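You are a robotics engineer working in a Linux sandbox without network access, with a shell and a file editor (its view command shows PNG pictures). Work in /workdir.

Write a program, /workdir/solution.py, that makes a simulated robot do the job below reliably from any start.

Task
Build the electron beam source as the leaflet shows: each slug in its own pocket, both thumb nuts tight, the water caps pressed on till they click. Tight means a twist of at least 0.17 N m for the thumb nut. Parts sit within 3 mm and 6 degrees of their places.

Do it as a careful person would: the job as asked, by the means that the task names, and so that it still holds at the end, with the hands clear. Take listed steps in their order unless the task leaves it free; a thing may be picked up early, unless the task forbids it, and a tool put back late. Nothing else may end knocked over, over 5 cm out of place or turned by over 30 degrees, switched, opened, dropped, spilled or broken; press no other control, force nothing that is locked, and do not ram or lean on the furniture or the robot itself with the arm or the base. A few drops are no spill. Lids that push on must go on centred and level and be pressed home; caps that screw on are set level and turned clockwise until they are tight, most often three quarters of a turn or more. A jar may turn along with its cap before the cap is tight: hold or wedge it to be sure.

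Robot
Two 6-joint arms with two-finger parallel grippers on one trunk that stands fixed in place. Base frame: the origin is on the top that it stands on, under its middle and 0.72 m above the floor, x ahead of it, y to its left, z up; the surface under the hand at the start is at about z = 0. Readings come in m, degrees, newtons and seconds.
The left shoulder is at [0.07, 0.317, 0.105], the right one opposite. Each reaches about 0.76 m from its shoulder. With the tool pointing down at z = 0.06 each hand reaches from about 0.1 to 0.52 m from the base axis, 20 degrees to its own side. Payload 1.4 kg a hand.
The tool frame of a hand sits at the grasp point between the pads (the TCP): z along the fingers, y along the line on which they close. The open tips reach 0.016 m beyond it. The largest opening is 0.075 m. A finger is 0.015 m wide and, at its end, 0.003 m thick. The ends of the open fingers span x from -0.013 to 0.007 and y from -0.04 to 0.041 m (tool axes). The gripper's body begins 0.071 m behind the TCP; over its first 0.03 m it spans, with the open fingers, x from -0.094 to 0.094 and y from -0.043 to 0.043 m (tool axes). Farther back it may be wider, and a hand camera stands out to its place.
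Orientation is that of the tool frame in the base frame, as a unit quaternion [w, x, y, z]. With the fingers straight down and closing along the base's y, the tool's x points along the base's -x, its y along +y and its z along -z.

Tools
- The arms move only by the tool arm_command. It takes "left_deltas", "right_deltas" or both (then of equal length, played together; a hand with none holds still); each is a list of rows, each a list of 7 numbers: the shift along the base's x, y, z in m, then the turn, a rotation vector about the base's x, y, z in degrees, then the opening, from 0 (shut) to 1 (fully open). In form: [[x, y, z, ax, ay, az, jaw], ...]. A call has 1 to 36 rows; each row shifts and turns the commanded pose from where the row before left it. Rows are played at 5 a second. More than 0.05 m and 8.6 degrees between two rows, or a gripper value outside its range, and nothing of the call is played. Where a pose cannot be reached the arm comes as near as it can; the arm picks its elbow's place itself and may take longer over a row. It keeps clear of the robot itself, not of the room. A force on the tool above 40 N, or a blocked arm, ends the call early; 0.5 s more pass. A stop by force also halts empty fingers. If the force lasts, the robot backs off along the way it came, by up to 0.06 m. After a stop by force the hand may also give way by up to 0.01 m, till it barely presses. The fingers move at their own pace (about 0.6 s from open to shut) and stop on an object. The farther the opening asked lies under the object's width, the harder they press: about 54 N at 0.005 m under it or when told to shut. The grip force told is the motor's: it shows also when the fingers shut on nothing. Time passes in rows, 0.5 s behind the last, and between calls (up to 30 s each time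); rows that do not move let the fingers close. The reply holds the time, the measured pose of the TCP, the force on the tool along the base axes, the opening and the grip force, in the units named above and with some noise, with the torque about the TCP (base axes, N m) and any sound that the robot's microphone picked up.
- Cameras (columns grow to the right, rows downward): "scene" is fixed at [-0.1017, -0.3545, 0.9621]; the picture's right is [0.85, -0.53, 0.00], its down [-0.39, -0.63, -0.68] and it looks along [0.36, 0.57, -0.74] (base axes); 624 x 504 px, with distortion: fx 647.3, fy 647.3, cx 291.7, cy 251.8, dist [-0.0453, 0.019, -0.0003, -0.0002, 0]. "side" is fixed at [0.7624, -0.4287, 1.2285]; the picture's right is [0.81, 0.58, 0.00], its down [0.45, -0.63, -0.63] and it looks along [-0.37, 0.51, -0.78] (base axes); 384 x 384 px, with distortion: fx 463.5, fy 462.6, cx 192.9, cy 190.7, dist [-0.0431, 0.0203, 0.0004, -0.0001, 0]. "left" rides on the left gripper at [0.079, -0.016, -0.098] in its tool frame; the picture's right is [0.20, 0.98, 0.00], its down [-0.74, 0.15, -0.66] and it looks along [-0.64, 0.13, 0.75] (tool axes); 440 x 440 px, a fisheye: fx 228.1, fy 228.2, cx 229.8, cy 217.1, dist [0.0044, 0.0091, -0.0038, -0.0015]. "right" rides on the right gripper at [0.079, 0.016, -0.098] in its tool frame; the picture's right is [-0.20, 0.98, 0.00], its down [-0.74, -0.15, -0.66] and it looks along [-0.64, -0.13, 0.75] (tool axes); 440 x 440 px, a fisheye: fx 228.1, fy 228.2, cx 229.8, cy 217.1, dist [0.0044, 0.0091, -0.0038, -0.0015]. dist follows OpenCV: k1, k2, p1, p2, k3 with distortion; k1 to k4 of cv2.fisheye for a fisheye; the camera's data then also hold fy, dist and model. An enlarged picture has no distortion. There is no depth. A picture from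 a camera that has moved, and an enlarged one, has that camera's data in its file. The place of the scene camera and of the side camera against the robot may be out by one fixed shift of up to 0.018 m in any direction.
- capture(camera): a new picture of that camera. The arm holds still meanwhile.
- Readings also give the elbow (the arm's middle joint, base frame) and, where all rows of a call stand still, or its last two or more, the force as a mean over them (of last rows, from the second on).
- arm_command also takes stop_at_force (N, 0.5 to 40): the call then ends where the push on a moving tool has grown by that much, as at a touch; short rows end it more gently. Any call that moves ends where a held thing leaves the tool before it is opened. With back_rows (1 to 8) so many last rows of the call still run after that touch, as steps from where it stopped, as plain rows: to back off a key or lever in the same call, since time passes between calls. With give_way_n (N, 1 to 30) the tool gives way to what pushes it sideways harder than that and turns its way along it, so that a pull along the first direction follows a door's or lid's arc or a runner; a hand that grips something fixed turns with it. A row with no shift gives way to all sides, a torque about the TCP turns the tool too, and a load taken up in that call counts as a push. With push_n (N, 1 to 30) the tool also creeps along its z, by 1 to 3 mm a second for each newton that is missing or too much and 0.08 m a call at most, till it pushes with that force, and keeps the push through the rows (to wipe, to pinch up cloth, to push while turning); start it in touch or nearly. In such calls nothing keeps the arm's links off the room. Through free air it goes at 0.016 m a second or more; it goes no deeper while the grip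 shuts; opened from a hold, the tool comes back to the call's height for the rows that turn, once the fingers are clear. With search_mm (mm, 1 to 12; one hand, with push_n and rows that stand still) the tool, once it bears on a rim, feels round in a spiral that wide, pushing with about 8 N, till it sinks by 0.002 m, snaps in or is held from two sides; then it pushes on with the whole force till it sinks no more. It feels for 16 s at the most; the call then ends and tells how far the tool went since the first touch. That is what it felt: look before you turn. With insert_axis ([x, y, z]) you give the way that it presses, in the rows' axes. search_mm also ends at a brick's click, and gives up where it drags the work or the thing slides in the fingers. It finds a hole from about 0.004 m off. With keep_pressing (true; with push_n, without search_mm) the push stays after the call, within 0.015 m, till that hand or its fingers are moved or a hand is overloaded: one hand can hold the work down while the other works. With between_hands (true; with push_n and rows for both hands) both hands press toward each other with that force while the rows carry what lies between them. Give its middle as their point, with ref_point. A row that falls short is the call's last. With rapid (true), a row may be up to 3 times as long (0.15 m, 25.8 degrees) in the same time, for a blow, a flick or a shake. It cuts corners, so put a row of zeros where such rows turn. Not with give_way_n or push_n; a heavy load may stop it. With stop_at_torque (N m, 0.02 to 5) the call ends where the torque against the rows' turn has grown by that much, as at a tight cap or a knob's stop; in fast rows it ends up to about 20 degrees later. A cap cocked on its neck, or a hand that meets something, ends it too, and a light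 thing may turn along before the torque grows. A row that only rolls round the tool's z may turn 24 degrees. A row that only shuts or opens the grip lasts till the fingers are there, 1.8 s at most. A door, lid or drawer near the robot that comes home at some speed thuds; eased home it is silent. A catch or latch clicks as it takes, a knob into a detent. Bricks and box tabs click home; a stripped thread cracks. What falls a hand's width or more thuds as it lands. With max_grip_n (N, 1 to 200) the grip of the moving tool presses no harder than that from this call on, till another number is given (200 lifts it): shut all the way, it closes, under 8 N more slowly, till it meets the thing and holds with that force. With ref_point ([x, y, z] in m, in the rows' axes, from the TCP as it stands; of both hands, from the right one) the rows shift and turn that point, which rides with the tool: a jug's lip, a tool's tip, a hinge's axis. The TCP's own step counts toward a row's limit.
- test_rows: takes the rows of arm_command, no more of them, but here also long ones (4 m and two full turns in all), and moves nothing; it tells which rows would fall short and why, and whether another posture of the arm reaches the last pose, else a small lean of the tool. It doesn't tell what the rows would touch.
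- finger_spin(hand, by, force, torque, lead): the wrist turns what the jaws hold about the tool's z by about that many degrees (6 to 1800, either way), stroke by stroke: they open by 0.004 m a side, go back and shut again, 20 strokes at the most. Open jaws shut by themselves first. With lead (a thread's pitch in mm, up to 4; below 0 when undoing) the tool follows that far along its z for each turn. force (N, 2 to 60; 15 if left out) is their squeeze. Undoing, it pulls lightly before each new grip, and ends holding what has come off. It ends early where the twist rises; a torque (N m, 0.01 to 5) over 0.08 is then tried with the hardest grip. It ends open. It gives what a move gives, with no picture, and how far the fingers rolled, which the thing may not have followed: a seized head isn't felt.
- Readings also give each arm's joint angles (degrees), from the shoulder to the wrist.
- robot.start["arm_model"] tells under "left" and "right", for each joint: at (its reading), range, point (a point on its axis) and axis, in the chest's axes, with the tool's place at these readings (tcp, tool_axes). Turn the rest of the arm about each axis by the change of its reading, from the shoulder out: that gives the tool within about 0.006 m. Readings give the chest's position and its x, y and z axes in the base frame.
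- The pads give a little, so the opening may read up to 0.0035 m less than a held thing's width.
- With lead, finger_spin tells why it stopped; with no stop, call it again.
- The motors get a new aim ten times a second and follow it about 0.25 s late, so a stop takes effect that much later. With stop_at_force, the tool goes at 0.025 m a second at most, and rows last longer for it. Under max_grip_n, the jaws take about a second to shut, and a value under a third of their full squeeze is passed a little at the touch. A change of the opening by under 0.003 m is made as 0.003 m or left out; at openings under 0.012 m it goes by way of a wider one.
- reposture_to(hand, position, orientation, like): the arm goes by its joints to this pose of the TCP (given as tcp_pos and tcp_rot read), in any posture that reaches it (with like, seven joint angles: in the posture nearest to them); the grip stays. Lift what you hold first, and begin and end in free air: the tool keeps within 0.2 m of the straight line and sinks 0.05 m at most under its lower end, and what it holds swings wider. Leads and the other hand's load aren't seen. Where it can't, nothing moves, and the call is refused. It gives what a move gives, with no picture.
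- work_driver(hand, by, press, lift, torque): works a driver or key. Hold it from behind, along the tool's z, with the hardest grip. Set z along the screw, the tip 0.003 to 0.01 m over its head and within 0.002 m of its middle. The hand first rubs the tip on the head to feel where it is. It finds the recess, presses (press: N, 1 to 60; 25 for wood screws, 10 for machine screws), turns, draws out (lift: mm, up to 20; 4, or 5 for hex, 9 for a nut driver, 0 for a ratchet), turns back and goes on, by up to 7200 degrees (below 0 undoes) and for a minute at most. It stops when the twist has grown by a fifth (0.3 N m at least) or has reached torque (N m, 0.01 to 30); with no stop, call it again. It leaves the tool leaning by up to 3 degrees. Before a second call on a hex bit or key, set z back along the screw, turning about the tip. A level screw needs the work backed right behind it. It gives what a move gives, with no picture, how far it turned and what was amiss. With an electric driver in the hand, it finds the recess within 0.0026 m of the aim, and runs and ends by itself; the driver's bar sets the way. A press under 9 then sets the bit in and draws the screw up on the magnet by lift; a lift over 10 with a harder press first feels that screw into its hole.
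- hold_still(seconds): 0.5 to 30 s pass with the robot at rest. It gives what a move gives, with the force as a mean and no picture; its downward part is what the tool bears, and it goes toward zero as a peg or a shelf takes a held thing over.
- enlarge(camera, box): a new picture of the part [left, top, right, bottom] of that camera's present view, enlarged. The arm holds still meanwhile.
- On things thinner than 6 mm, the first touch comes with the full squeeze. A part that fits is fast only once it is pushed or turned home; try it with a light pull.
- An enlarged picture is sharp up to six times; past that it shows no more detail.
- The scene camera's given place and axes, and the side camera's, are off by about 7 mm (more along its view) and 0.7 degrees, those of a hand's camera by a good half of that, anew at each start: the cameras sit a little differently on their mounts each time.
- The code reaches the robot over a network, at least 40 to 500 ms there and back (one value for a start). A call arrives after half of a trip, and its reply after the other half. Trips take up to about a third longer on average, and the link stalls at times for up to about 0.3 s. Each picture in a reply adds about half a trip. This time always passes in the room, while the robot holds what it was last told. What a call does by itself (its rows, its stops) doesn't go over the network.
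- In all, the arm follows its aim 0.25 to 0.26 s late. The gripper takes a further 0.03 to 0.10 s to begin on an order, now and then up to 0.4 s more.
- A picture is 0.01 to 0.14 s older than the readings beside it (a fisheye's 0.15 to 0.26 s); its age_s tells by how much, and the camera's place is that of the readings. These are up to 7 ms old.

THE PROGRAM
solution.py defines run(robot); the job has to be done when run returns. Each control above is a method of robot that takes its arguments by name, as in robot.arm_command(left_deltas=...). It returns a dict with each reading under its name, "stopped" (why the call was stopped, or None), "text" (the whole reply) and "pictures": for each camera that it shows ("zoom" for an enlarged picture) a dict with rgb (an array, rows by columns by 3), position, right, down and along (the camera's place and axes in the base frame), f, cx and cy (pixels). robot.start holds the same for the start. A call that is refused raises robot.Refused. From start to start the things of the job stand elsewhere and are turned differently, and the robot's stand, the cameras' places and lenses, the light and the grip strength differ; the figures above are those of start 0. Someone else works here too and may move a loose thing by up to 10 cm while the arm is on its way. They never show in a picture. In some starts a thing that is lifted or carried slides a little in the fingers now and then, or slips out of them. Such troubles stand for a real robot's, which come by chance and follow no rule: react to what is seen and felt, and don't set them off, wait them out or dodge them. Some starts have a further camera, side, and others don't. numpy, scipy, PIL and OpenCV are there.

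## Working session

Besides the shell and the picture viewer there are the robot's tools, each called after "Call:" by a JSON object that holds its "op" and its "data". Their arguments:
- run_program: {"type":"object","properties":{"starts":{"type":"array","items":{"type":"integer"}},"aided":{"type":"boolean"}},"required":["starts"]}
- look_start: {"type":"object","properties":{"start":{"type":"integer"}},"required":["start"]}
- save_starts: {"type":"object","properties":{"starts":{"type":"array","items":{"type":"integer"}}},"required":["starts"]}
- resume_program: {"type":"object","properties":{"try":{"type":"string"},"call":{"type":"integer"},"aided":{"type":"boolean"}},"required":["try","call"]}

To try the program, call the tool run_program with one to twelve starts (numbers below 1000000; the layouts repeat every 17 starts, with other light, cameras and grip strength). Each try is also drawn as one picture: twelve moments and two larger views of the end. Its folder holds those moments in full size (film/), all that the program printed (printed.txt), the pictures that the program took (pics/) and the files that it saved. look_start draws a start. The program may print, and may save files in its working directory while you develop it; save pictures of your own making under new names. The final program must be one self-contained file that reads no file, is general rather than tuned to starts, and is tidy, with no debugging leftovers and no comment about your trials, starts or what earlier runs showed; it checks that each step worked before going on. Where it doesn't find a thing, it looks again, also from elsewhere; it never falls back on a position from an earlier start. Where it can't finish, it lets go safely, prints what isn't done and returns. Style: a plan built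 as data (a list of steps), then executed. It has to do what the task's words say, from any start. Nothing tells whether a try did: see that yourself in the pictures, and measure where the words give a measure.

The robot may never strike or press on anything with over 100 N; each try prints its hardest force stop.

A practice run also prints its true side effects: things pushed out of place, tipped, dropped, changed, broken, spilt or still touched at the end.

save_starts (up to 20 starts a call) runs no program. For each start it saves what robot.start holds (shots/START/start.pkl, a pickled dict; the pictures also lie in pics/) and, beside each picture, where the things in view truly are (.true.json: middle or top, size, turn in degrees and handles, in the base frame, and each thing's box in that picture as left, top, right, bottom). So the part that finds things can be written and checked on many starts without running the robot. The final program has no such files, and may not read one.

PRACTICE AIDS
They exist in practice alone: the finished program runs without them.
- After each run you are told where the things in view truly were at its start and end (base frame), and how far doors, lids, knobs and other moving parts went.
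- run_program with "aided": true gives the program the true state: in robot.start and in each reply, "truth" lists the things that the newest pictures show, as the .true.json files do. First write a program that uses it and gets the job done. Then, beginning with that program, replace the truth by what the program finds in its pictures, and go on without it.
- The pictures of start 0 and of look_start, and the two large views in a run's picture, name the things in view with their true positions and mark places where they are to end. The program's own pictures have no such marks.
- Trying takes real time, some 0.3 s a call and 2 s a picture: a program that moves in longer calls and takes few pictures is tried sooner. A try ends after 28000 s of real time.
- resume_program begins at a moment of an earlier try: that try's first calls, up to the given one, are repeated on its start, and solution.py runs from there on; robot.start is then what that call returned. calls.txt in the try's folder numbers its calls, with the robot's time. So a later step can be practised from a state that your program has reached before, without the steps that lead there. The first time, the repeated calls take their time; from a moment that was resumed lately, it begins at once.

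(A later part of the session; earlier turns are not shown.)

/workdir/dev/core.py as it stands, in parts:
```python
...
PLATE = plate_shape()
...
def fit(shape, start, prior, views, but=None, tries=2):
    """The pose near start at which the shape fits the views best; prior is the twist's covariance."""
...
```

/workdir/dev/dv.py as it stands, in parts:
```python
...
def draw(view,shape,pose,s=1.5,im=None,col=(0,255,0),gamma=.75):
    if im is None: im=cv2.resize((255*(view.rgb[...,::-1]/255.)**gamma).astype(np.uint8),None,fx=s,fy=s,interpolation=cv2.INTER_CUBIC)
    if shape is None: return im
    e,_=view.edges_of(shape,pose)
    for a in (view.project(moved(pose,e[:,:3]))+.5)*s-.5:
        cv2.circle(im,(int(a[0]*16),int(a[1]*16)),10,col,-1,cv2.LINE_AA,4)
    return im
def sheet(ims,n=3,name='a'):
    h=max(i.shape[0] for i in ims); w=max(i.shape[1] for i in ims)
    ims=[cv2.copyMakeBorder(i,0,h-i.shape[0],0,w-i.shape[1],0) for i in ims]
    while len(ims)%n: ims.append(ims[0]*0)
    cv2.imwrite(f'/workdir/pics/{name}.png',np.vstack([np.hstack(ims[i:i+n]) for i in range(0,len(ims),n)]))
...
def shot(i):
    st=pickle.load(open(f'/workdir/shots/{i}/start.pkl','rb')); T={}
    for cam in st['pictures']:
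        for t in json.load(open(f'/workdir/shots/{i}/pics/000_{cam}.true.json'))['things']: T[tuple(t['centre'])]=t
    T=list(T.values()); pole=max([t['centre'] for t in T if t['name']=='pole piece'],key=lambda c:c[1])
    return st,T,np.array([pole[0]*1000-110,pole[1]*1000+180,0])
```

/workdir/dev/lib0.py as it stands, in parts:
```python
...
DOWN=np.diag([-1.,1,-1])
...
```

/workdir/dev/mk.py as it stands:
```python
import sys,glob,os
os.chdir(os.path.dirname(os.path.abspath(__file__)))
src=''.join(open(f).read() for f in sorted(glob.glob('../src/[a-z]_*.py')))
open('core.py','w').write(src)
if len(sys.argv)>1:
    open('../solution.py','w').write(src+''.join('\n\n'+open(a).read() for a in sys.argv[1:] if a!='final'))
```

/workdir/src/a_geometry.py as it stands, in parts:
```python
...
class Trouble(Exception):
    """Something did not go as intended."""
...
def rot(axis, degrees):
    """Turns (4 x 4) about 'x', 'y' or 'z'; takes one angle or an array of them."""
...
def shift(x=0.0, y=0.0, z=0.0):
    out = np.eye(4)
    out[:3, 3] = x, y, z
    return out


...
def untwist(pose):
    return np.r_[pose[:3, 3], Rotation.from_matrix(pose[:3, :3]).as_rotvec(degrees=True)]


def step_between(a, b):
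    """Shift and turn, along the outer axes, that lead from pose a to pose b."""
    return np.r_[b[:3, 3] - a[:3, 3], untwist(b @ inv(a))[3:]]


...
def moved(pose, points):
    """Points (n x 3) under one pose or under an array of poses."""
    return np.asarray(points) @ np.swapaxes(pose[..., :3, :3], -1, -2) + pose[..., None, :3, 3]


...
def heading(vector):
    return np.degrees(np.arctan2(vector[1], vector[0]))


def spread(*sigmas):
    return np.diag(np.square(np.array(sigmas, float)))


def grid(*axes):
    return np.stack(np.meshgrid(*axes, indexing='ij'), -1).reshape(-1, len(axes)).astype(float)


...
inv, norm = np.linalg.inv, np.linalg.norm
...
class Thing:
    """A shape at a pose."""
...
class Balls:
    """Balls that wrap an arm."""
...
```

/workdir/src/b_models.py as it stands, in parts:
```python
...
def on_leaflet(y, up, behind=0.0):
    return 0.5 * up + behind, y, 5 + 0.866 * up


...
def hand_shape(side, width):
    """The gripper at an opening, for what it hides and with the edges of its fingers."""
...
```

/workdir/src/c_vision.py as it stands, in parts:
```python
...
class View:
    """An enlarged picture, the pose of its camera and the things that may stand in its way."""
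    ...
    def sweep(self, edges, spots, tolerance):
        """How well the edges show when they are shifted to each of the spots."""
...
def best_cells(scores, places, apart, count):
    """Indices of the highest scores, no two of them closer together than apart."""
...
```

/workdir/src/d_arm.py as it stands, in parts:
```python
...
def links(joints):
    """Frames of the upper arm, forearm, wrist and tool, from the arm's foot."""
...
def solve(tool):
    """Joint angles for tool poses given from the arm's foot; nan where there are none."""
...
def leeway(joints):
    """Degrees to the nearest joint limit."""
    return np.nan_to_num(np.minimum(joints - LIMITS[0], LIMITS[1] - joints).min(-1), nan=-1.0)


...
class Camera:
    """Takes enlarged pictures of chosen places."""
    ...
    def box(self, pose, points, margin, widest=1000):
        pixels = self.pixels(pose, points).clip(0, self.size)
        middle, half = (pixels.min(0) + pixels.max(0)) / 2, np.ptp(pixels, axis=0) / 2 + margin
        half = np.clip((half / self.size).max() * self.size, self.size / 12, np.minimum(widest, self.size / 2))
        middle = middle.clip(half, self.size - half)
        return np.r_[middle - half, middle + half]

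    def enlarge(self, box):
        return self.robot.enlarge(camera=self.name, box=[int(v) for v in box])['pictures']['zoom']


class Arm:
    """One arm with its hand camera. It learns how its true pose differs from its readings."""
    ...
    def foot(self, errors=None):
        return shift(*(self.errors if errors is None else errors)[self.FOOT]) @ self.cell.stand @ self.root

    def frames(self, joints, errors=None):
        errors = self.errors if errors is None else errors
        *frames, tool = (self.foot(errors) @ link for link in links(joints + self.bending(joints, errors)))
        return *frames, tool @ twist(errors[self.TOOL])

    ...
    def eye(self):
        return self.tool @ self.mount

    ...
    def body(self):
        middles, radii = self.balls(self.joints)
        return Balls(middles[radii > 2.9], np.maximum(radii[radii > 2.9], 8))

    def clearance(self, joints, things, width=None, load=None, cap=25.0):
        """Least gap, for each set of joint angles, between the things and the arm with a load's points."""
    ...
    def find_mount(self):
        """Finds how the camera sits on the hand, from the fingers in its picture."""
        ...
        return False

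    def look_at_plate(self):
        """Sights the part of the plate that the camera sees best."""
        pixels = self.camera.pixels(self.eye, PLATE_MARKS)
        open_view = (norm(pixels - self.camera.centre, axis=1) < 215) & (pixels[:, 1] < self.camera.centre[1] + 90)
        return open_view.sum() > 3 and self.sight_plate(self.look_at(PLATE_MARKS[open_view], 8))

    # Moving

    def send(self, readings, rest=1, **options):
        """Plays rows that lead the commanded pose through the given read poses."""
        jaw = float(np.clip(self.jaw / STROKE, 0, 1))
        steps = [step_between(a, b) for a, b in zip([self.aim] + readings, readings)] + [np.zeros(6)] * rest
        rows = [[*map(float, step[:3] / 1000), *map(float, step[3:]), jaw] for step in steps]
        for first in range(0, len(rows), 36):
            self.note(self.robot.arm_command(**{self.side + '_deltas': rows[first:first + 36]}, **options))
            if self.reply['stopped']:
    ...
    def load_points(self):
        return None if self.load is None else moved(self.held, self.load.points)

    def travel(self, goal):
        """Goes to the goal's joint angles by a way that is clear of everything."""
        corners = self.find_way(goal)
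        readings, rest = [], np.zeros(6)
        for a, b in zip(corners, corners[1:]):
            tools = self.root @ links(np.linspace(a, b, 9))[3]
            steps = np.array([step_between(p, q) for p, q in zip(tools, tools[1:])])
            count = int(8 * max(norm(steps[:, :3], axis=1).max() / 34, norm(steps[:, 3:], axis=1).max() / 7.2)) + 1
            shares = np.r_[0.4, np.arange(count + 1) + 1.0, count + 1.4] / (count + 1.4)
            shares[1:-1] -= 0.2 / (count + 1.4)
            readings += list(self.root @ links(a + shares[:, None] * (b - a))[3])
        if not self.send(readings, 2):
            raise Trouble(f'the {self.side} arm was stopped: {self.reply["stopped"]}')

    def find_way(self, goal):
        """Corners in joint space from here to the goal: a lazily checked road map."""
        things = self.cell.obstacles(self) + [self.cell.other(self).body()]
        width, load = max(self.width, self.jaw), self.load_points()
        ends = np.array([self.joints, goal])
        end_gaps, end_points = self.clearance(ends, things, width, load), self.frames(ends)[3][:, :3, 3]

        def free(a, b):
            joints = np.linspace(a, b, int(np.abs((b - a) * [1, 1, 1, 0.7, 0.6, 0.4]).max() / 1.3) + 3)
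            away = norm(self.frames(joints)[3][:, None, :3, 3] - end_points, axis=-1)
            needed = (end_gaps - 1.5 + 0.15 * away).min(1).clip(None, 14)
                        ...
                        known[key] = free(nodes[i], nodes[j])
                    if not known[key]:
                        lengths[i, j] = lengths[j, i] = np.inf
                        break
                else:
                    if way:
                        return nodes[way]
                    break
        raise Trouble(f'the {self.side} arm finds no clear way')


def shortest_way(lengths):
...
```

```bash
cd /workdir; python - <<'E'
import re
p='src/a_geometry.py'; s=open(p).read()
s=s.replace('''    out = np.eye(4)
    out[:3, 3] = x, y, z
    return out
''','''    out = np.zeros(np.shape(x + y + z) + (4, 4)) + np.eye(4)
    out[..., 0, 3], out[..., 1, 3], out[..., 2, 3] = x, y, z
    return out
''')
s=s.replace('''    return np.r_[pose[:3, 3], Rotation.from_matrix(pose[:3, :3]).as_rotvec(degrees=True)]''',
'''    return np.concatenate([pose[..., :3, 3], Rotation.from_matrix(pose[..., :3, :3]).as_rotvec(degrees=True)], -1)''')
open(p,'w').write(s)
p='src/d_arm.py'; s=open(p).read()
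s=s.replace("readings, rest = [], np.zeros(6)","readings = []")
s=s.replace('''    # Moving
''','''    def stations(self, count=2500):
        """Joint angles, spread at random, that hold the hand clear over the bench."""
        swing, out, up, pitch, roll, spin = np.random.default_rng(count).uniform(
            [-115, 140, 90, -55, -25, -100], [115, 500, 280, 12, 25, 100], (count, 6)).T
        joints = solve(rot('z', swing) @ shift(out, 0, up) @ rot('y', pitch) @ rot('x', roll) @ rot('z', spin) @ DOWN)
        return joints[leeway(joints) > 4]

    def in_view(self, joints, points):
        """Which points lie in that part of the picture which the fingers leave open."""
        pixels = self.camera.pixels(self.frames(joints)[3] @ self.mount, points) - self.camera.centre
        return (np.abs(pixels - [0, -65]) < [135, 90]).all(-1)

    def doubt(self, joints):
        """How much a sighting from each set of joint angles would tell."""
        back = inv(self.frames(joints)[3])
        rates = np.stack([untwist(back @ self.frames(joints, self.errors + 0.01 * e)[3]) / 0.01 for e in np.eye(24)], -1)
        return np.linalg.slogdet(rates @ self.cover @ rates.transpose(0, 2, 1) + spread(0.7, 0.7, 0.7, 0.2, 0.2, 0.2))[1]

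    # Moving

    def visit(self, stations, merits):
        """Goes to the best of the stations that it can get to, and tells which that is."""
        order = np.argsort(-merits)[:400]
        things = self.cell.obstacles(self)
        for some in np.array_split(order, 1 + len(order) // 40):
            for k in some[self.clearance(stations[some], things, None, self.load_points()) > 22][:2]:
                corners = self.find_way(stations[k])
                if corners is not None:
                    self.follow(corners)
                    return k
        raise Trouble(f'the {self.side} arm has nowhere to go')
''')
s=s.replace('''        corners = self.find_way(goal)
        readings = []
''','''        corners = self.find_way(goal)
        if corners is None:
            raise Trouble(f'the {self.side} arm finds no clear way')
        self.follow(corners)

    def follow(self, corners):
        readings = []
''')
s=s.replace('''                    break
        raise Trouble(f'the {self.side} arm finds no clear way')
''','''                    break
        return None
''')
s=s.replace("things = self.cell.obstacles(self) + [self.cell.other(self).body()]","things = self.cell.obstacles(self)")
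open(p,'w').write(s)
E
cat > src/e_cell.py <<'E'
# ------------------------------------------------------------------------------------------- cell

class Post:
    """A camera that stands in the room."""

    def __init__(self, cell, camera, eye):
        self.cell, self.camera, self.eye = cell, camera, eye

    def view(self, box):
        return View(self.camera.enlarge(box), self.eye, [arm.body() for arm in self.cell.arms] + self.cell.screens())

    def look_at(self, points, margin=5):
        return self.view(self.camera.box(self.eye, points, margin))


def turned_edges(shape, pose, eye, count):
    """Some of the edges that the eye sees, turned as in the pose but not shifted."""
    edges = shape.edges(moved(inv(pose), [eye])[0])
    edges = edges[np.linspace(0, len(edges) - 1, min(count, len(edges))).astype(int)]
    return np.c_[edges[:, :3] @ pose[:3, :3].T, edges[:, 3:6] @ pose[:3, :3].T]


def find_plate(camera):
    """The plate's pose in the robot's frame as a camera has it, or None."""
    whole = View(camera.enlarge(np.r_[0, 0, camera.size]), camera.reading)
    spots = grid(np.arange(100, 650, 5), np.arange(-550, 550, 5), [0])
    for turn in sorted(range(-180, 180, 6), key=abs):
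        scores = whole.sweep(turned_edges(PLATE, shift(330) @ rot('z', turn), whole.eye, 200), spots, 4)
        for k in best_cells(scores, spots, 30, 2 if turn else 4):
            found = fit(PLATE, shift(*spots[k]) @ rot('z', turn), spread(8, 8, 10, 0.7, 0.7, 2), [whole])
            if found.score > 0.45:
                close = View(camera.enlarge(camera.box(camera.reading, moved(found.pose, PLATE_MARKS), 8)), camera.reading)
                found = fit(PLATE, found.pose, spread(3, 3, 5, 0.7, 0.7, 1), [close])
                if found.score > 0.45:
                    return found.pose
    return None


class Cell:
    """The bench, what stands on it, and the arms and cameras round it."""

    def __init__(self, robot):
        self.robot, self.parts, self.posts = robot, [], []
        self.plate, self.leaflet, self.surveyed = Thing(PLATE, shift()), LEAFLET_ZONE, False
        self.stand = None
        self.arms = [Arm(self, side) for side in ('left', 'right')]

    def other(self, arm):
        return self.arms[arm is self.arms[0]]

    def screens(self):
        """What may hide something from a camera."""
        return [self.plate, Thing(TRUNK, self.stand)] + [self.leaflet] * (self.leaflet is not LEAFLET_ZONE) + self.parts

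    def obstacles(self, arm):
        fixed = [self.plate, self.leaflet, Thing(TRUNK, self.stand), Thing(PEDESTAL, self.other(arm).foot())]
        loose = [part for part in self.parts if part is not arm.load] + [UNKNOWN_PARTS] * (not self.surveyed)
        return fixed + SURROUNDINGS + loose + [self.other(arm).body()]

    def place_cameras(self):
        """Finds the plate, and by it where the robot and the room's cameras stand."""
        for name in ('scene', 'side'):
            if name in self.robot.start['pictures']:
                camera = Camera(self.robot, name)
                plate = find_plate(camera)
                if plate is not None:
                    self.posts.append(Post(self, camera, inv(plate) @ camera.reading))
                    if self.stand is None:
                        self.stand = inv(shift(*plate[:2, 3]) @ rot('z', heading(plate[:, 0])))
        if self.stand is None:
            raise Trouble('the base plate is not in sight')

    def calibrate(self, arm):
        """Sights the plate from postures that tell the most about the arm's errors."""
        mounted = arm.find_mount()
        sightings, stations = int(arm.look_at_plate()), arm.stations(6000)
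        distances = norm(arm.frames(stations)[3][:, :3, 3], axis=1)
        stations = stations[(arm.in_view(stations, PLATE_MARKS).mean(1) > 0.6) & (distances < distances.min() + 300)]
        for _ in range(14):
            if sightings >= 6 and mounted:
                return
            k = arm.visit(stations, arm.doubt(stations) - 0.01 * norm(stations - arm.joints, axis=1))
            stations = stations[norm(stations - stations[k], axis=1) > 15]
            mounted = mounted or arm.find_mount()
            sightings += arm.look_at_plate()
        raise Trouble(f'the {arm.side} hand camera does not make out the plate and the fingers')

    def park(self, arm):
        """Folds an arm away, toward its own side as far as there is room."""
        outward = 1 if arm.side == 'left' else -1
        stations = np.array([(outward * swing, shoulder, 125 - shoulder / 2, 55 - shoulder / 2, 0, 0)
                             for swing in range(-20, 61, 10) for shoulder in (-45, -30, -15)], float)
        if norm(stations - arm.joints, axis=1).min() > 3:
            arm.visit(stations, outward * stations[:, 0] - stations[:, 1] / 2)


E
cat > dev/x1.py <<'E'
import pickle, time
LOG=[]
def keep(tag,v): LOG.append(dict(tag=tag,rgb=v.rgb,f=v.f,cx=v.centre[0]+.4,cy=v.centre[1]+.4,camera=v.camera,screens=[(s.middles,s.radii) for s in v.screens if isinstance(s,Balls)],hand=getattr(v,'hand',None)))
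def run(robot):
    np.set_printoptions(linewidth=200,suppress=True,precision=1)
    cell=Cell(robot); t=time.process_time(); truth={}
    try:
        cell.place_cameras(); print('stand',untwist(cell.stand),len(cell.posts),round(time.process_time()-t,1))
        old=Arm.sight_plate
        def sp(self,view):
            before=self.tool; ok=old(self,view); view.camera=self.eye; view.hand=(self.side,self.width,self.tool); keep('plate',view)
            print(self.side[0],int(ok),self.joints.round(),step_between(before,self.tool),file=LOGF); return ok
        LOGF=open('log.txt','w'); Arm.sight_plate=sp
        for p in cell.posts: keep('whole',p.view(np.r_[0,0,p.camera.size]))
        for arm in cell.arms: cell.park(arm) if 0 else None
        for arm in cell.arms:
            cell.calibrate(arm); print(arm.side,arm.errors[:6],arm.errors[12:],untwist(inv(arm.stated_mount)@arm.mount),file=LOGF)
            st=arm.stations(); marks=moved(shift(220),[on_leaflet(y,u) for y in range(-250,251,50) for u in (0,100,200)])
            arm.visit(st,arm.in_view(st,marks).mean(1)-.001*norm(st-arm.joints,axis=1))
            v=arm.look_at(marks[arm.in_view(arm.joints,marks)],20); v.hand=(arm.side,arm.width,arm.tool); keep('leaflet',v)
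            cell.park(arm)
        cells=grid(np.arange(*BENCH[0],20),np.arange(*BENCH[1],20),[10])
        p=cell.posts[0]; w,h=p.camera.size/3; px=p.camera.pixels(p.eye,cells)
        for x in np.linspace(0,2*w,4):
            for y in np.linspace(0,2*h,4):
                if ((px>[x+25,y+25])&(px<[x+w-25,y+h-25])).all(1).any(): keep('tile',p.view([x,y,x+w,y+h]))
        keep('whole',p.view(np.r_[0,0,p.camera.size]))
    finally:
        print('cpu',round(time.process_time()-t,1),'time',cell.arms[1].reply['time'],len(LOG)); LOGF.close()
        pickle.dump(LOG,open('d.pkl','wb'))
E
cd dev; python mk.py x1.py; python - <<'E'
from dv import *
st,T,O=shot(11); print(T[:3], O)
class R: start=st
c=Cell(R); c.stand=shift(*-O)
for a in c.arms:
    t=time.time(); s=a.stations(6000); print(len(s),time.time()-t); s=s[a.in_view(s,PLATE_MARKS).mean(1)>.6]; d=a.doubt(s); print(len(s),time.time()-t, a.joints, a.clearance(a.joints[None],c.obstacles(a)))
    g=a.clearance(s,c.obstacles(a)); print((g>22).sum(),time.time()-t)
    for q in s[g>22][:4]: print(a.find_way(q),time.time()-t)
    outward = 1 if a.side == 'left' else -1
    stations = np.array([(outward * swing, shoulder, 125 - shoulder / 2, 55 - shoulder / 2, 0, 0) for swing in range(-20, 61, 10) for shoulder in (-45, -30, -15)], float)
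    print(a.clearance(stations,c.obstacles(a)), (a.root@links(stations)[3])[6:9,:3,3])
E
```

```text
[{'name': 'crucible liner', 'centre': [0.284, 0.281, 0.009], 'size': [0.037, 0.037, 0.017], 'yaw': -154.0, 'tilt': 0, 'foot_top_z': [0.0, 0.017], 'box': [297, 161, 310, 173]}, {'name': 'copper slug', 'centre': [0.382, 0.052, 0.012], 'size': [0.022, 0.022, 0.024], 'yaw': -124.0, 'tilt': 0, 'foot_top_z': [0.0, 0.024], 'box': [265, 231, 276, 243]}, {'name': 'crucible liner', 'centre': [0.268, 0.207, 0.009], 'size': [0.037, 0.037, 0.017], 'yaw': -80.0, 'tilt': 0, 'foot_top_z': [0.0, 0.017], 'box': [274, 171, 288, 183]}] [245. -75.   0.]
3666 0.007700204849243164
445 0.055253028869628906 [-0.21 24.87 72.53 82.94 -0.35  0.44] [10.78]
133 0.23172950744628906
[[ -0.21  24.87  72.53  82.94  -0.35   0.44]
 [-34.58 -18.73 119.96  68.72 -18.21 -42.45]] 0.2452254295349121
[[ -0.21  24.87  72.53  82.94  -0.35   0.44]
 [-58.41 -11.24 103.6   69.86 -17.47 -77.23]] 0.2574162483215332
[[ -0.21  24.87  72.53  82.94  -0.35   0.44]
 [-38.81   1.37  96.51  61.5   -9.15 -76.61]] 0.26585817337036133
[[ -0.21  24.87  72.53  82.94  -0.35   0.44]
 [-71.24 -13.19 113.81  58.2   19.35 -47.17]] 0.27869200706481934
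[ -37.93  -36.64  -29.2   -37.93  -36.64  -29.2   -37.93  -36.64  -29.2   -37.93  -36.64  -29.2   -37.93  -36.64  -29.2   -37.93  -36.64  -52.14  -37.93  -42.37  -79.62  -37.93  -56.82 -101.21
  -37.93  -74.13 -124.31] [[101.5  300.    56.93]
 [154.75 300.    65.92]
 [212.69 300.    59.8 ]]
3666 0.005032777786254883
274 0.04459357261657715 [ 0.18 24.94 72.71 82.69  0.23 -0.52] [25.]
150 0.09548187255859375
[[  0.18  24.94  72.71  82.69   0.23  -0.52]
 [  8.51 -35.85 123.52  60.39  32.8   32.99]] 0.10482335090637207
[[  0.18  24.94  72.71  82.69   0.23  -0.52]
 [ 18.74 -17.52 109.46  80.38  11.38  80.18]] 0.1119999885559082
[[  0.18  24.94  72.71  82.69   0.23  -0.52]
 [ 53.9  -29.16 113.55  63.17  -4.03  89.5 ]] 0.11965823173522949
[[  0.18  24.94  72.71  82.69   0.23  -0.52]
 [ 54.75 -36.8  110.28  81.   -19.06 -35.41]] 0.1279895305633545
[-37.93 -36.64 -29.2  -37.93 -36.64 -29.2  -37.93 -36.64 -29.2  -37.93 -36.64 -29.2  -37.93 -36.64 -29.2  -37.93 -36.64 -29.2  -37.93 -36.64 -29.2  -37.93 -36.64 -29.2  -37.93 -36.64 -29.2 ] [[ 101.5  -300.     56.93]
 [ 154.75 -300.     65.92]
 [ 212.69 -300.     59.8 ]]
```

```bash
cd /workdir; python - <<'E'
p='src/e_cell.py'; s=open(p).read()
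a=s.index("        outward = 1 if arm.side"); 
s=s[:a]+'''        outward = 1 if arm.side == 'left' else -1
        swing, out = grid(np.arange(-20, 61, 10), [160, 200, 240]).T
        stations = solve(rot('z', outward * swing) @ shift(out, 0, 150) @ rot('y', -5) @ DOWN)
        if norm(stations - arm.joints, axis=1).min() > 3:
            arm.visit(stations, swing - out / 4)


'''
open(p,'w').write(s)
E
cd dev; python mk.py x1.py; python - <<'E'
from dv import *
st,T,O=shot(11)
class R: start=st
c=Cell(R); c.stand=shift(*-O)
for a in c.arms:
    outward = 1 if a.side == 'left' else -1
    swing, out = grid(np.arange(-20, 61, 10), [160, 200, 240]).T
    stations = solve(rot('z', outward * swing) @ shift(out, 0, 150) @ rot('y', -5) @ DOWN)
    print(a.clearance(stations,c.obstacles(a)), stations[:3])
E
```

```text
[  25.     25.     25.     25.     25.     25.     25.      6.5    -4.97   16.81  -12.48 -357.32  -19.93  -33.61 -468.42  -52.59  -72.59 -342.71  -80.2  -105.91 -131.62 -101.9  -132.55 -163.19
 -117.79 -152.44 -187.08] [[-20.   -19.09 114.02  80.07  -0.    -0.  ]
 [-20.   -10.42 107.67  77.74  -0.    -0.  ]
 [-20.    -1.77 100.    76.78   0.     0.  ]]
[25. 25. 25. 25. 25. 25. 25. 25. 25. 25. 25. 25. 25. 25. 25. 25. 25. 25. 25. 25. 25. 25. 25. 25. 25. 25. 25.] [[ 20.   -19.09 114.02  80.07   0.     0.  ]
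 [ 20.   -10.42 107.67  77.74   0.     0.  ]
 [ 20.    -1.77 100.    76.78  -0.    -0.  ]]
```

Call:
{"op": "run_program", "data": {"starts": [0,11,1,5]}}

```text
start 0: the program ran to its end; ended at 94 s after 52 calls; force stops 0; side effects: none; picture: runs/008_start0/film.png
truly, at the start (base frame, m): crucible liner middle [0.452, 0.61, 0.009], turned -100.0 degrees; copper slug middle [0.315, 0.649, 0.012], turned -141.0 degrees; crucible liner middle [0.199, 0.286, 0.009], turned 119.0 degrees; alumina slug middle [0.203, 0.439, 0.012], turned -143.0 degrees; crucible liner middle [0.066, 0.688, 0.009], turned 26.0 degrees; nitride slug middle [0.385, 0.663, 0.012], turned 68.0 degrees; crucible liner middle [0.318, 0.732, 0.009], turned -101.0 degrees; chromia slug middle [0.343, 0.458, 0.012], turned -47.0 degrees; divider cross middle [0.309, 0.556, 0.026], turned 11.0 degrees; pole piece middle [0.455, 0.145, 0.038], turned -90.0 degrees; pole piece middle [0.455, 0.075, 0.038], turned 90.0 degrees; ceramic insulator middle [0.305, -0.021, 0.009], turned -143.0 degrees; ceramic insulator middle [0.389, -0.108, 0.009], turned 91.0 degrees; emitter block middle [0.485, 0.235, 0.007], turned -86.0 degrees; thumb nut middle [0.507, -0.015, 0.007], turned 11.0 degrees; thumb nut middle [0.317, 0.106, 0.007], turned -125.0 degrees
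truly, at the end (base frame, m): crucible liner middle [0.452, 0.61, 0.009], turned -100.0 degrees; copper slug middle [0.315, 0.649, 0.012], turned -141.0 degrees; crucible liner middle [0.199, 0.286, 0.009], turned 119.0 degrees; alumina slug middle [0.203, 0.439, 0.012], turned -143.0 degrees; crucible liner middle [0.066, 0.688, 0.009], turned 26.0 degrees; nitride slug middle [0.385, 0.663, 0.012], turned 68.0 degrees; crucible liner middle [0.318, 0.732, 0.009], turned -101.0 degrees; chromia slug middle [0.343, 0.458, 0.012], turned -47.0 degrees; divider cross middle [0.309, 0.556, 0.026], turned 11.0 degrees; pole piece middle [0.455, 0.145, 0.038], turned -90.0 degrees; pole piece middle [0.455, 0.075, 0.038], turned 90.0 degrees; ceramic insulator middle [0.305, -0.021, 0.009], turned -143.0 degrees; ceramic insulator middle [0.389, -0.108, 0.009], turned 91.0 degrees; emitter block middle [0.485, 0.235, 0.007], turned -86.0 degrees; thumb nut middle [0.507, -0.015, 0.007], turned 11.0 degrees; thumb nut middle [0.317, 0.106, 0.007], turned -125.0 degrees
stand [-346.3 -322.2    0.     0.     0.     0.4] 2 0.9
cpu 3.7 time 87.6 31

start 11: the program ran to its end; ended at 98 s after 51 calls; force stops 0; side effects: none; picture: runs/008_start11/film.png
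truly, at the start (base frame, m): crucible liner middle [0.284, 0.281, 0.009], turned -154.0 degrees; copper slug middle [0.382, 0.052, 0.012], turned -124.0 degrees; crucible liner middle [0.268, 0.207, 0.009], turned -80.0 degrees; alumina slug middle [0.087, -0.053, 0.012], turned 33.0 degrees; crucible liner middle [0.259, 0.061, 0.009], turned 66.0 degrees; nitride slug middle [-0.025, 0.266, 0.012], turned -168.0 degrees; crucible liner middle [0.105, 0.009, 0.009], turned -178.0 degrees; chromia slug middle [0.389, 0.282, 0.012], turned -170.0 degrees; divider cross middle [0.368, 0.162, 0.026], turned 101.0 degrees; pole piece middle [0.355, -0.255, 0.038], turned -90.0 degrees; pole piece middle [0.355, -0.325, 0.038], turned 90.0 degrees; ceramic insulator middle [0.118, -0.4, 0.009], turned -134.0 degrees; ceramic insulator middle [0.411, -0.097, 0.009], turned 85.0 degrees; emitter block middle [0.053, -0.15, 0.007], turned -104.0 degrees; thumb nut middle [0.312, -0.392, 0.007], turned 47.0 degrees; thumb nut middle [0.182, -0.192, 0.007], turned -174.0 degrees
truly, at the end (base frame, m): crucible liner middle [0.284, 0.281, 0.009], turned -154.0 degrees; copper slug middle [0.382, 0.052, 0.012], turned -124.0 degrees; crucible liner middle [0.268, 0.207, 0.009], turned -80.0 degrees; alumina slug middle [0.087, -0.053, 0.012], turned 33.0 degrees; crucible liner middle [0.259, 0.061, 0.009], turned 66.0 degrees; nitride slug middle [-0.025, 0.266, 0.012], turned -168.0 degrees; crucible liner middle [0.105, 0.009, 0.009], turned -178.0 degrees; chromia slug middle [0.389, 0.282, 0.012], turned -170.0 degrees; divider cross middle [0.368, 0.162, 0.026], turned 101.0 degrees; pole piece middle [0.355, -0.255, 0.038], turned -90.0 degrees; pole piece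 middle [0.355, -0.325, 0.038], turned 90.0 degrees; ceramic insulator middle [0.118, -0.4, 0.009], turned -134.0 degrees; ceramic insulator middle [0.411, -0.097, 0.009], turned 85.0 degrees; emitter block middle [0.053, -0.15, 0.007], turned -104.0 degrees; thumb nut middle [0.312, -0.392, 0.007], turned 47.0 degrees; thumb nut middle [0.182, -0.192, 0.007], turned -174.0 degrees
stand [-252.4   74.7    0.     0.     0.     0.2] 2 0.9
cpu 3.5 time 91.2 29

start 1: the program ran to its end; ended at 92 s after 49 calls; force stops 0; side effects: none; picture: runs/008_start1/film.png
truly, at the start (base frame, m): crucible liner middle [0.205, -0.057, 0.009], turned 11.0 degrees; copper slug middle [0.407, 0.22, 0.012], turned -86.0 degrees; crucible liner middle [0.486, 0.183, 0.009], turned -22.0 degrees; alumina slug middle [0.199, 0.092, 0.012], turned -80.0 degrees; crucible liner middle [0.269, 0.307, 0.009], turned 16.0 degrees; nitride slug middle [0.34, 0.169, 0.012], turned -175.0 degrees; crucible liner middle [0.265, 0.385, 0.009], turned 85.0 degrees; chromia slug middle [0.45, 0.364, 0.012], turned 158.0 degrees; divider cross middle [0.163, 0.187, 0.026], turned 0.0 degrees; pole piece middle [0.455, -0.155, 0.038], turned -90.0 degrees; pole piece middle [0.455, -0.225, 0.038], turned 90.0 degrees; ceramic insulator middle [0.511, -0.075, 0.009], turned 150.0 degrees; ceramic insulator middle [0.196, -0.16, 0.009], turned -77.0 degrees; emitter block middle [0.534, -0.334, 0.007], turned -166.0 degrees; thumb nut middle [0.274, -0.243, 0.007], turned -67.0 degrees; thumb nut middle [0.218, -0.108, 0.007], turned 94.0 degrees
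truly, at the end (base frame, m): crucible liner middle [0.205, -0.057, 0.009], turned 11.0 degrees; copper slug middle [0.407, 0.22, 0.012], turned -86.0 degrees; crucible liner middle [0.486, 0.183, 0.009], turned -22.0 degrees; alumina slug middle [0.199, 0.092, 0.012], turned -80.0 degrees; crucible liner middle [0.269, 0.307, 0.009], turned 16.0 degrees; nitride slug middle [0.34, 0.169, 0.012], turned -175.0 degrees; crucible liner middle [0.265, 0.385, 0.009], turned 85.0 degrees; chromia slug middle [0.45, 0.364, 0.012], turned 158.0 degrees; divider cross middle [0.163, 0.187, 0.026], turned 0.0 degrees; pole piece middle [0.455, -0.155, 0.038], turned -90.0 degrees; pole piece middle [0.455, -0.225, 0.038], turned 90.0 degrees; ceramic insulator middle [0.511, -0.075, 0.009], turned 150.0 degrees; ceramic insulator middle [0.196, -0.16, 0.009], turned -77.0 degrees; emitter block middle [0.534, -0.334, 0.007], turned -166.0 degrees; thumb nut middle [0.274, -0.243, 0.007], turned -67.0 degrees; thumb nut middle [0.218, -0.108, 0.007], turned 94.0 degrees
stand [-339.8  -18.3    0.     0.     0.    -0.6] 2 0.9
cpu 3.4 time 85.4 29

start 5: the program ran to its end; ended at 99 s after 47 calls; force stops 0; side effects: none; picture: runs/008_start5/film.png
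truly, at the start (base frame, m): crucible liner middle [0.195, 0.189, 0.009], turned 102.0 degrees; copper slug middle [0.195, 0.032, 0.012], turned -55.0 degrees; crucible liner middle [0.385, 0.33, 0.009], turned -67.0 degrees; alumina slug middle [0.517, 0.168, 0.012], turned -144.0 degrees; crucible liner middle [0.27, 0.141, 0.009], turned 177.0 degrees; nitride slug middle [0.419, 0.267, 0.012], turned -65.0 degrees; crucible liner middle [0.134, 0.194, 0.009], turned 73.0 degrees; chromia slug middle [0.508, 0.331, 0.012], turned 66.0 degrees; divider cross middle [0.418, 0.172, 0.026], turned -169.0 degrees; pole piece middle [0.455, -0.205, 0.038], turned -90.0 degrees; pole piece middle [0.455, -0.275, 0.038], turned 90.0 degrees; ceramic insulator middle [0.271, -0.381, 0.009], turned -60.0 degrees; ceramic insulator middle [0.412, -0.149, 0.009], turned 12.0 degrees; emitter block middle [0.396, -0.393, 0.007], turned 94.0 degrees; thumb nut middle [0.266, -0.302, 0.007], turned -36.0 degrees; thumb nut middle [0.196, -0.291, 0.007], turned 99.0 degrees
truly, at the end (base frame, m): crucible liner middle [0.195, 0.189, 0.009], turned 102.0 degrees; copper slug middle [0.195, 0.032, 0.012], turned -55.0 degrees; crucible liner middle [0.385, 0.33, 0.009], turned -67.0 degrees; alumina slug middle [0.517, 0.168, 0.012], turned -144.0 degrees; crucible liner middle [0.27, 0.141, 0.009], turned 177.0 degrees; nitride slug middle [0.419, 0.267, 0.012], turned -65.0 degrees; crucible liner middle [0.134, 0.194, 0.009], turned 73.0 degrees; chromia slug middle [0.508, 0.331, 0.012], turned 66.0 degrees; divider cross middle [0.418, 0.172, 0.026], turned -169.0 degrees; pole piece middle [0.455, -0.205, 0.038], turned -90.0 degrees; pole piece middle [0.455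, -0.275, 0.038], turned 90.0 degrees; ceramic insulator middle [0.271, -0.381, 0.009], turned -60.0 degrees; ceramic insulator middle [0.412, -0.149, 0.009], turned 12.0 degrees; emitter block middle [0.396, -0.393, 0.007], turned 94.0 degrees; thumb nut middle [0.266, -0.302, 0.007], turned -36.0 degrees; thumb nut middle [0.196, -0.291, 0.007], turned 99.0 degrees
stand [-351.7   29.     0.     0.     0.    -0. ] 1 15.7
cpu 18.1 time 95.0 28
```

```bash
cd /workdir/runs; for i in 0 11 5; do cat 008_start$i/log.txt; done
```

```text
l 1 [ 59.   1. 102.  77.   1. -59.] [ 1.2 -6.6 -2.5  0.6  1.8  0.5]
l 1 [-39. -21. 101.  67.  20.  96.] [-5.9  1.   2.9 -0.2 -0.5  0.1]
l 1 [-33. -53. 113.  77.  20. -64.] [-0.5  4.1  2.1 -0.2 -0.9  0.5]
l 1 [ 35.  -1. 113.  81. -21.  38.] [ 1.7  0.4  0.6  0.3 -0.5 -0.4]
l 1 [-8. 18. 62. 81. 11. 89.] [-1.   0.3  1.2  0.1  0.   0.1]
l 1 [-35. -11. 115.  81.  15. -13.] [ 1.1 -0.8  1.  -0.1 -0.5  0.1]
left [-1.  -0.1 -1.1  1.3  2.1  1.4] [ 3.6 -4.3 -7.   0.7  0.1 -0.1 -0.3 -0.1 -0.   0.1 -0.5  0.1] [-1.5 -1.9 -5.5  0.3  0.1 -0.1]
r 1 [ 36.  23.  65.  68.  16. -19.] [-3.  -5.4 -3.1 -1.  -0.6  0.8]
r 1 [ 43. -65. 146.  56.  36.  92.] [ 0.9  0.9 -3.   1.  -1.1  0.2]
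r 1 [ 65.   7. 113.  12. -11.  92.] [ 2.  -0.9 -2.9 -1.   0.4 -0. ]
r 1 [ 26. -18. 111.  77.  32. -21.] [ 1.2  1.1  0.9  0.2  0.2 -0.1]
r 1 [ 77.  11.  81.  38.  -6. -67.] [-2.8 -0.5 -3.2 -0.3  0.3  0.6]
r 1 [27.  1. 92. 76. 23. 95.] [ 1.2 -0.9 -0.9 -0.1 -0.1 -0.1]
right [-0.5 -0.6 -0.3  0.8  0.   1.7] [-1.1  0.3 -6.2  1.2  1.4 -0.7  0.3  0.2 -0.1  0.4  0.2  0.3] [ 0.2 -2.4 -5.8  0.1 -0.2  0.2]
l 1 [-51.  19.  66.  81.  -2.  -1.] [ 3.7 -7.6 -1.5 -1.7 -1.3 -5. ]
l 1 [-17. -36. 121.  46. -22. -94.] [-5.1  0.2  3.   0.5 -1.5  0.3]
l 1 [-47.  -3. 114.  59. -24.  69.] [ 1.9 -1.3  1.7  0.   0.   0.3]
l 1 [-65.  25.  69.  62.   6. -84.] [ 1.4  0.1 -2.7  0.5  0.1 -0. ]
l 1 [-14.  14.  91.  79. -21. -81.] [ 2.9  0.4  0.6  0.1 -0.5  0.1]
l 1 [-72. -16. 103.  57.  17.  34.] [-2.2 -0.5 -1.8  0.3  0.3 -0.2]
left [ 0.6  0.1 -0.6 -1.7 -1.6 -5.2] [-3.4 -2.8 -3.9  0.3 -0.1 -1.1 -0.2  0.1  0.1  0.4  0.3  0. ] [-1.5  1.3 -9.7 -0.3  0.1  0.1]
r 1 [ 31.  17.  86.  81.  13. -47.] [ 5.4  4.5 -3.8 -0.1 -3.3  2.4]
r 1 [ 61. -51. 126.  55. -21.  72.] [-2.  -0.6  2.9 -0.1 -1.4 -0.1]
r 1 [ 79. -17. 128.  74. -27.  55.] [ 1.7 -0.3 -0.4 -0.3 -0.6 -0.4]
r 1 [ 92. -49. 131.  50. -23. -83.] [-3.2  1.3 -3.8 -1.2 -0.2  0.4]
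r 1 [ -3. -48. 111.  80.  11.  60.] [-1.2  2.   2.2  0.7 -0.6  0.2]
r 1 [ 17.   7.  85.  78.  28. -78.] [ 1.4 -0.8  0.2 -0.  -0.1 -0.4]
right [-0.2  0.  -1.1 -1.7 -1.5  2.5] [-5.5  5.2 -4.8  1.4 -0.1 -0.3  0.5  0.2 -0.1  0.1 -0.3 -0. ] [-0.4  3.2  5.8 -0.1  0.4  0.5]
l 1 [-0. 25. 73. 82. -0.  1.] [ 5.6 -3.5 -0.5 -0.8  0.5 -2.8]
l 1 [-74.   1.  98.  49.  30. -80.] [ 8.8  0.7 -5.7  1.6 -0.5 -0.1]
l 1 [-27. -44. 105.  74. -17.   4.] [-0.6 -0.2  1.8 -0.2 -0.7  0.1]
l 1 [-63.  34.  55.  78.  20.  99.] [-3.9 -1.6 -6.1  0.8 -0.3  0.1]
l 1 [-15.  -8. 105.  79. -11. -94.] [ 0.6 -0.2 -0.9  0.5 -0.3  0.3]
l 1 [-32. -15. 126.  23. -35. -11.] [ 0.1  1.   0.1  0.3 -0.2  0.2]
left [ 0.6 -0.5  0.6  0.5 -0.5 -3.5] [ 8.6 -7.4 -3.   0.3 -0.2 -0.8 -0.1  0.1  0.1  0.7  0.6  0. ] [-3.8  4.5 -4.6  0.2  0.   0. ]
r 1 [ 0. 25. 73. 82.  0. -0.] [ 5.  -2.6 -1.   0.2  3.1  0.8]
r 1 [ 53. -56. 138.  49.  -1.  89.] [ 1.8 -4.8 -5.6 -0.1 -0.2  0.3]
r 1 [ 41.  29.  46.  82.  14. -71.] [ 0.   0.1 -3.2 -0.8  0.6  0.3]
r 1 [ 19. -17. 109.  81.  12.  80.] [ 1.   1.4 -1.3 -0.1  0.  -0.1]
r 1 [ 92. -43. 121.  50. -26. -32.] [-1.7 -0.2 -2.7 -0.6  0.1  0.6]
r 1 [ 31.  16.  88.  79.  13. -47.] [ 1.3 -1.4 -1.2 -0.5 -0.2 -0.2]
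right [ 0.1 -0.3  0.2  3.4  0.4  1. ] [20.5 -3.6 -6.   0.2  0.3 -0.9  0.3  0.2 -0.   0.2  0.2  0.3] [-2.   0.5  3.4 -0.1  0.1  0. ]
```

View /workdir/runs/008_start11/film.png

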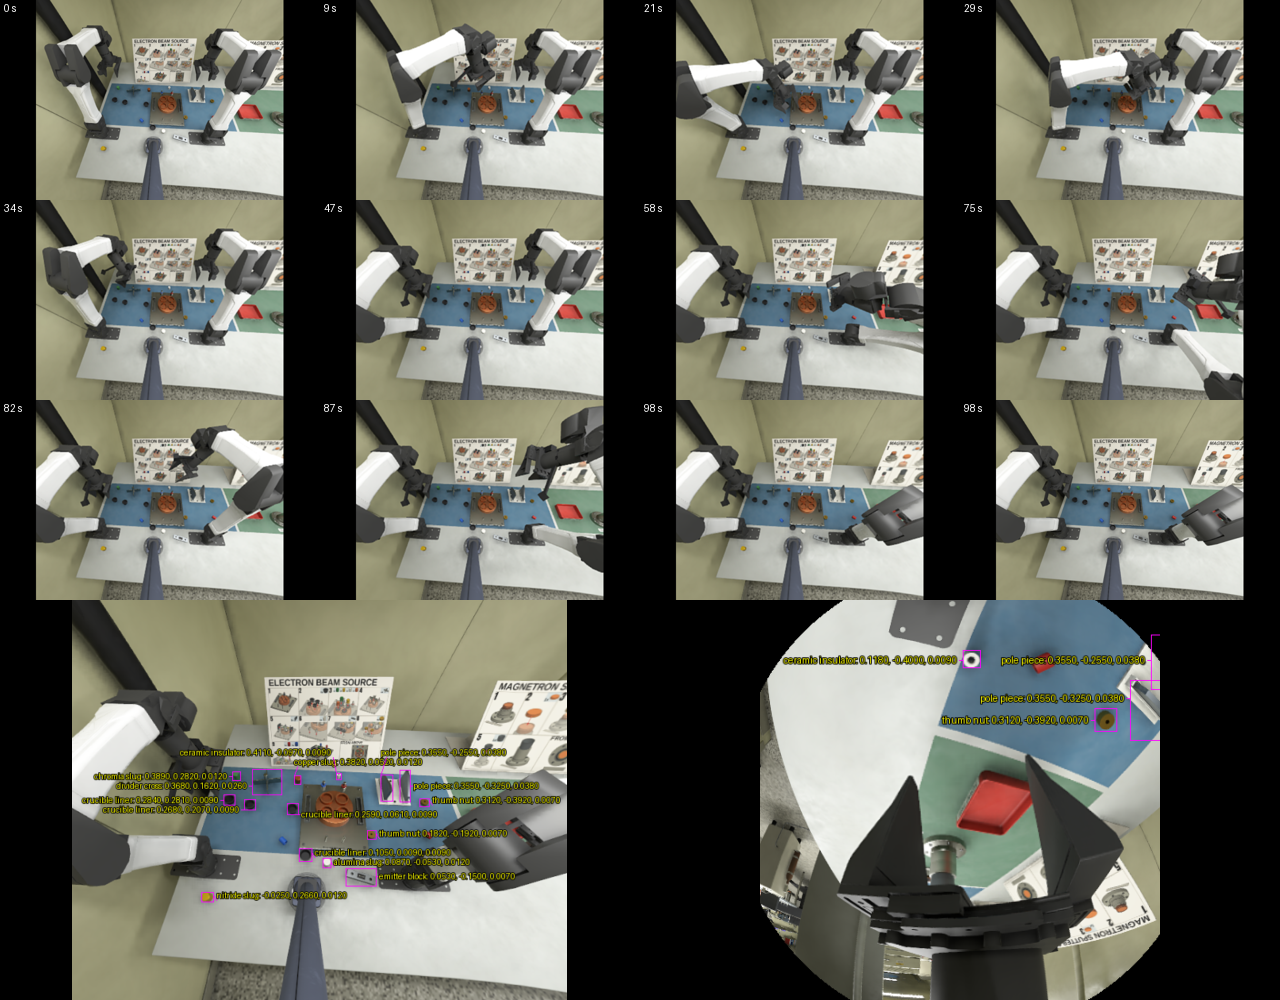

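```bash
cd /workdir/dev; cat >> dv.py <<'E'
def load(run):
    i=int(run.split('start')[1])%17; st,T,O=shot(i); L=pickle.load(open(f'/workdir/runs/{run}/d.pkl','rb')); V=[]
    for d in L:
        sc=[Balls(*b) for b in d['screens']]+[Thing(PLATE,shift()),Thing(TRUNK,shift(*-O))]
        if d.get('hand'): sc.append(Thing(hand_shape(d['hand'][0],round(d['hand'][1])),d['hand'][2]))
        v=View(d,d['camera'],sc); v.tag=d['tag']; v.d=d; V.append(v)
    for t in T: t['p']=np.array(t['centre'])*1000-O
    return V,T,O
E
python - <<'E'
from dv import *
V,T,O=load('008_start5')
sheet([draw(v,None,None,400/v.size[0]) for v in V if v.tag in('tile','leaflet','whole')],4)
print([(v.tag,round(v.f),v.size) for v in V][-14:])
E
```

```text
[('leaflet', 292, array([440, 440])), ('tile', 1608, array([624, 503])), ('tile', 1606, array([624, 503])), ('tile', 1591, array([624, 503])), ('tile', 1625, array([624, 503])), ('tile', 1624, array([624, 503])), ('tile', 1605, array([624, 503])), ('tile', 1622, array([624, 503])), ('tile', 1622, array([624, 503])), ('tile', 1600, array([624, 503])), ('tile', 1596, array([624, 503])), ('tile', 1595, array([624, 503])), ('tile', 1584, array([624, 503])), ('whole', 533, array([624, 503]))]
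```

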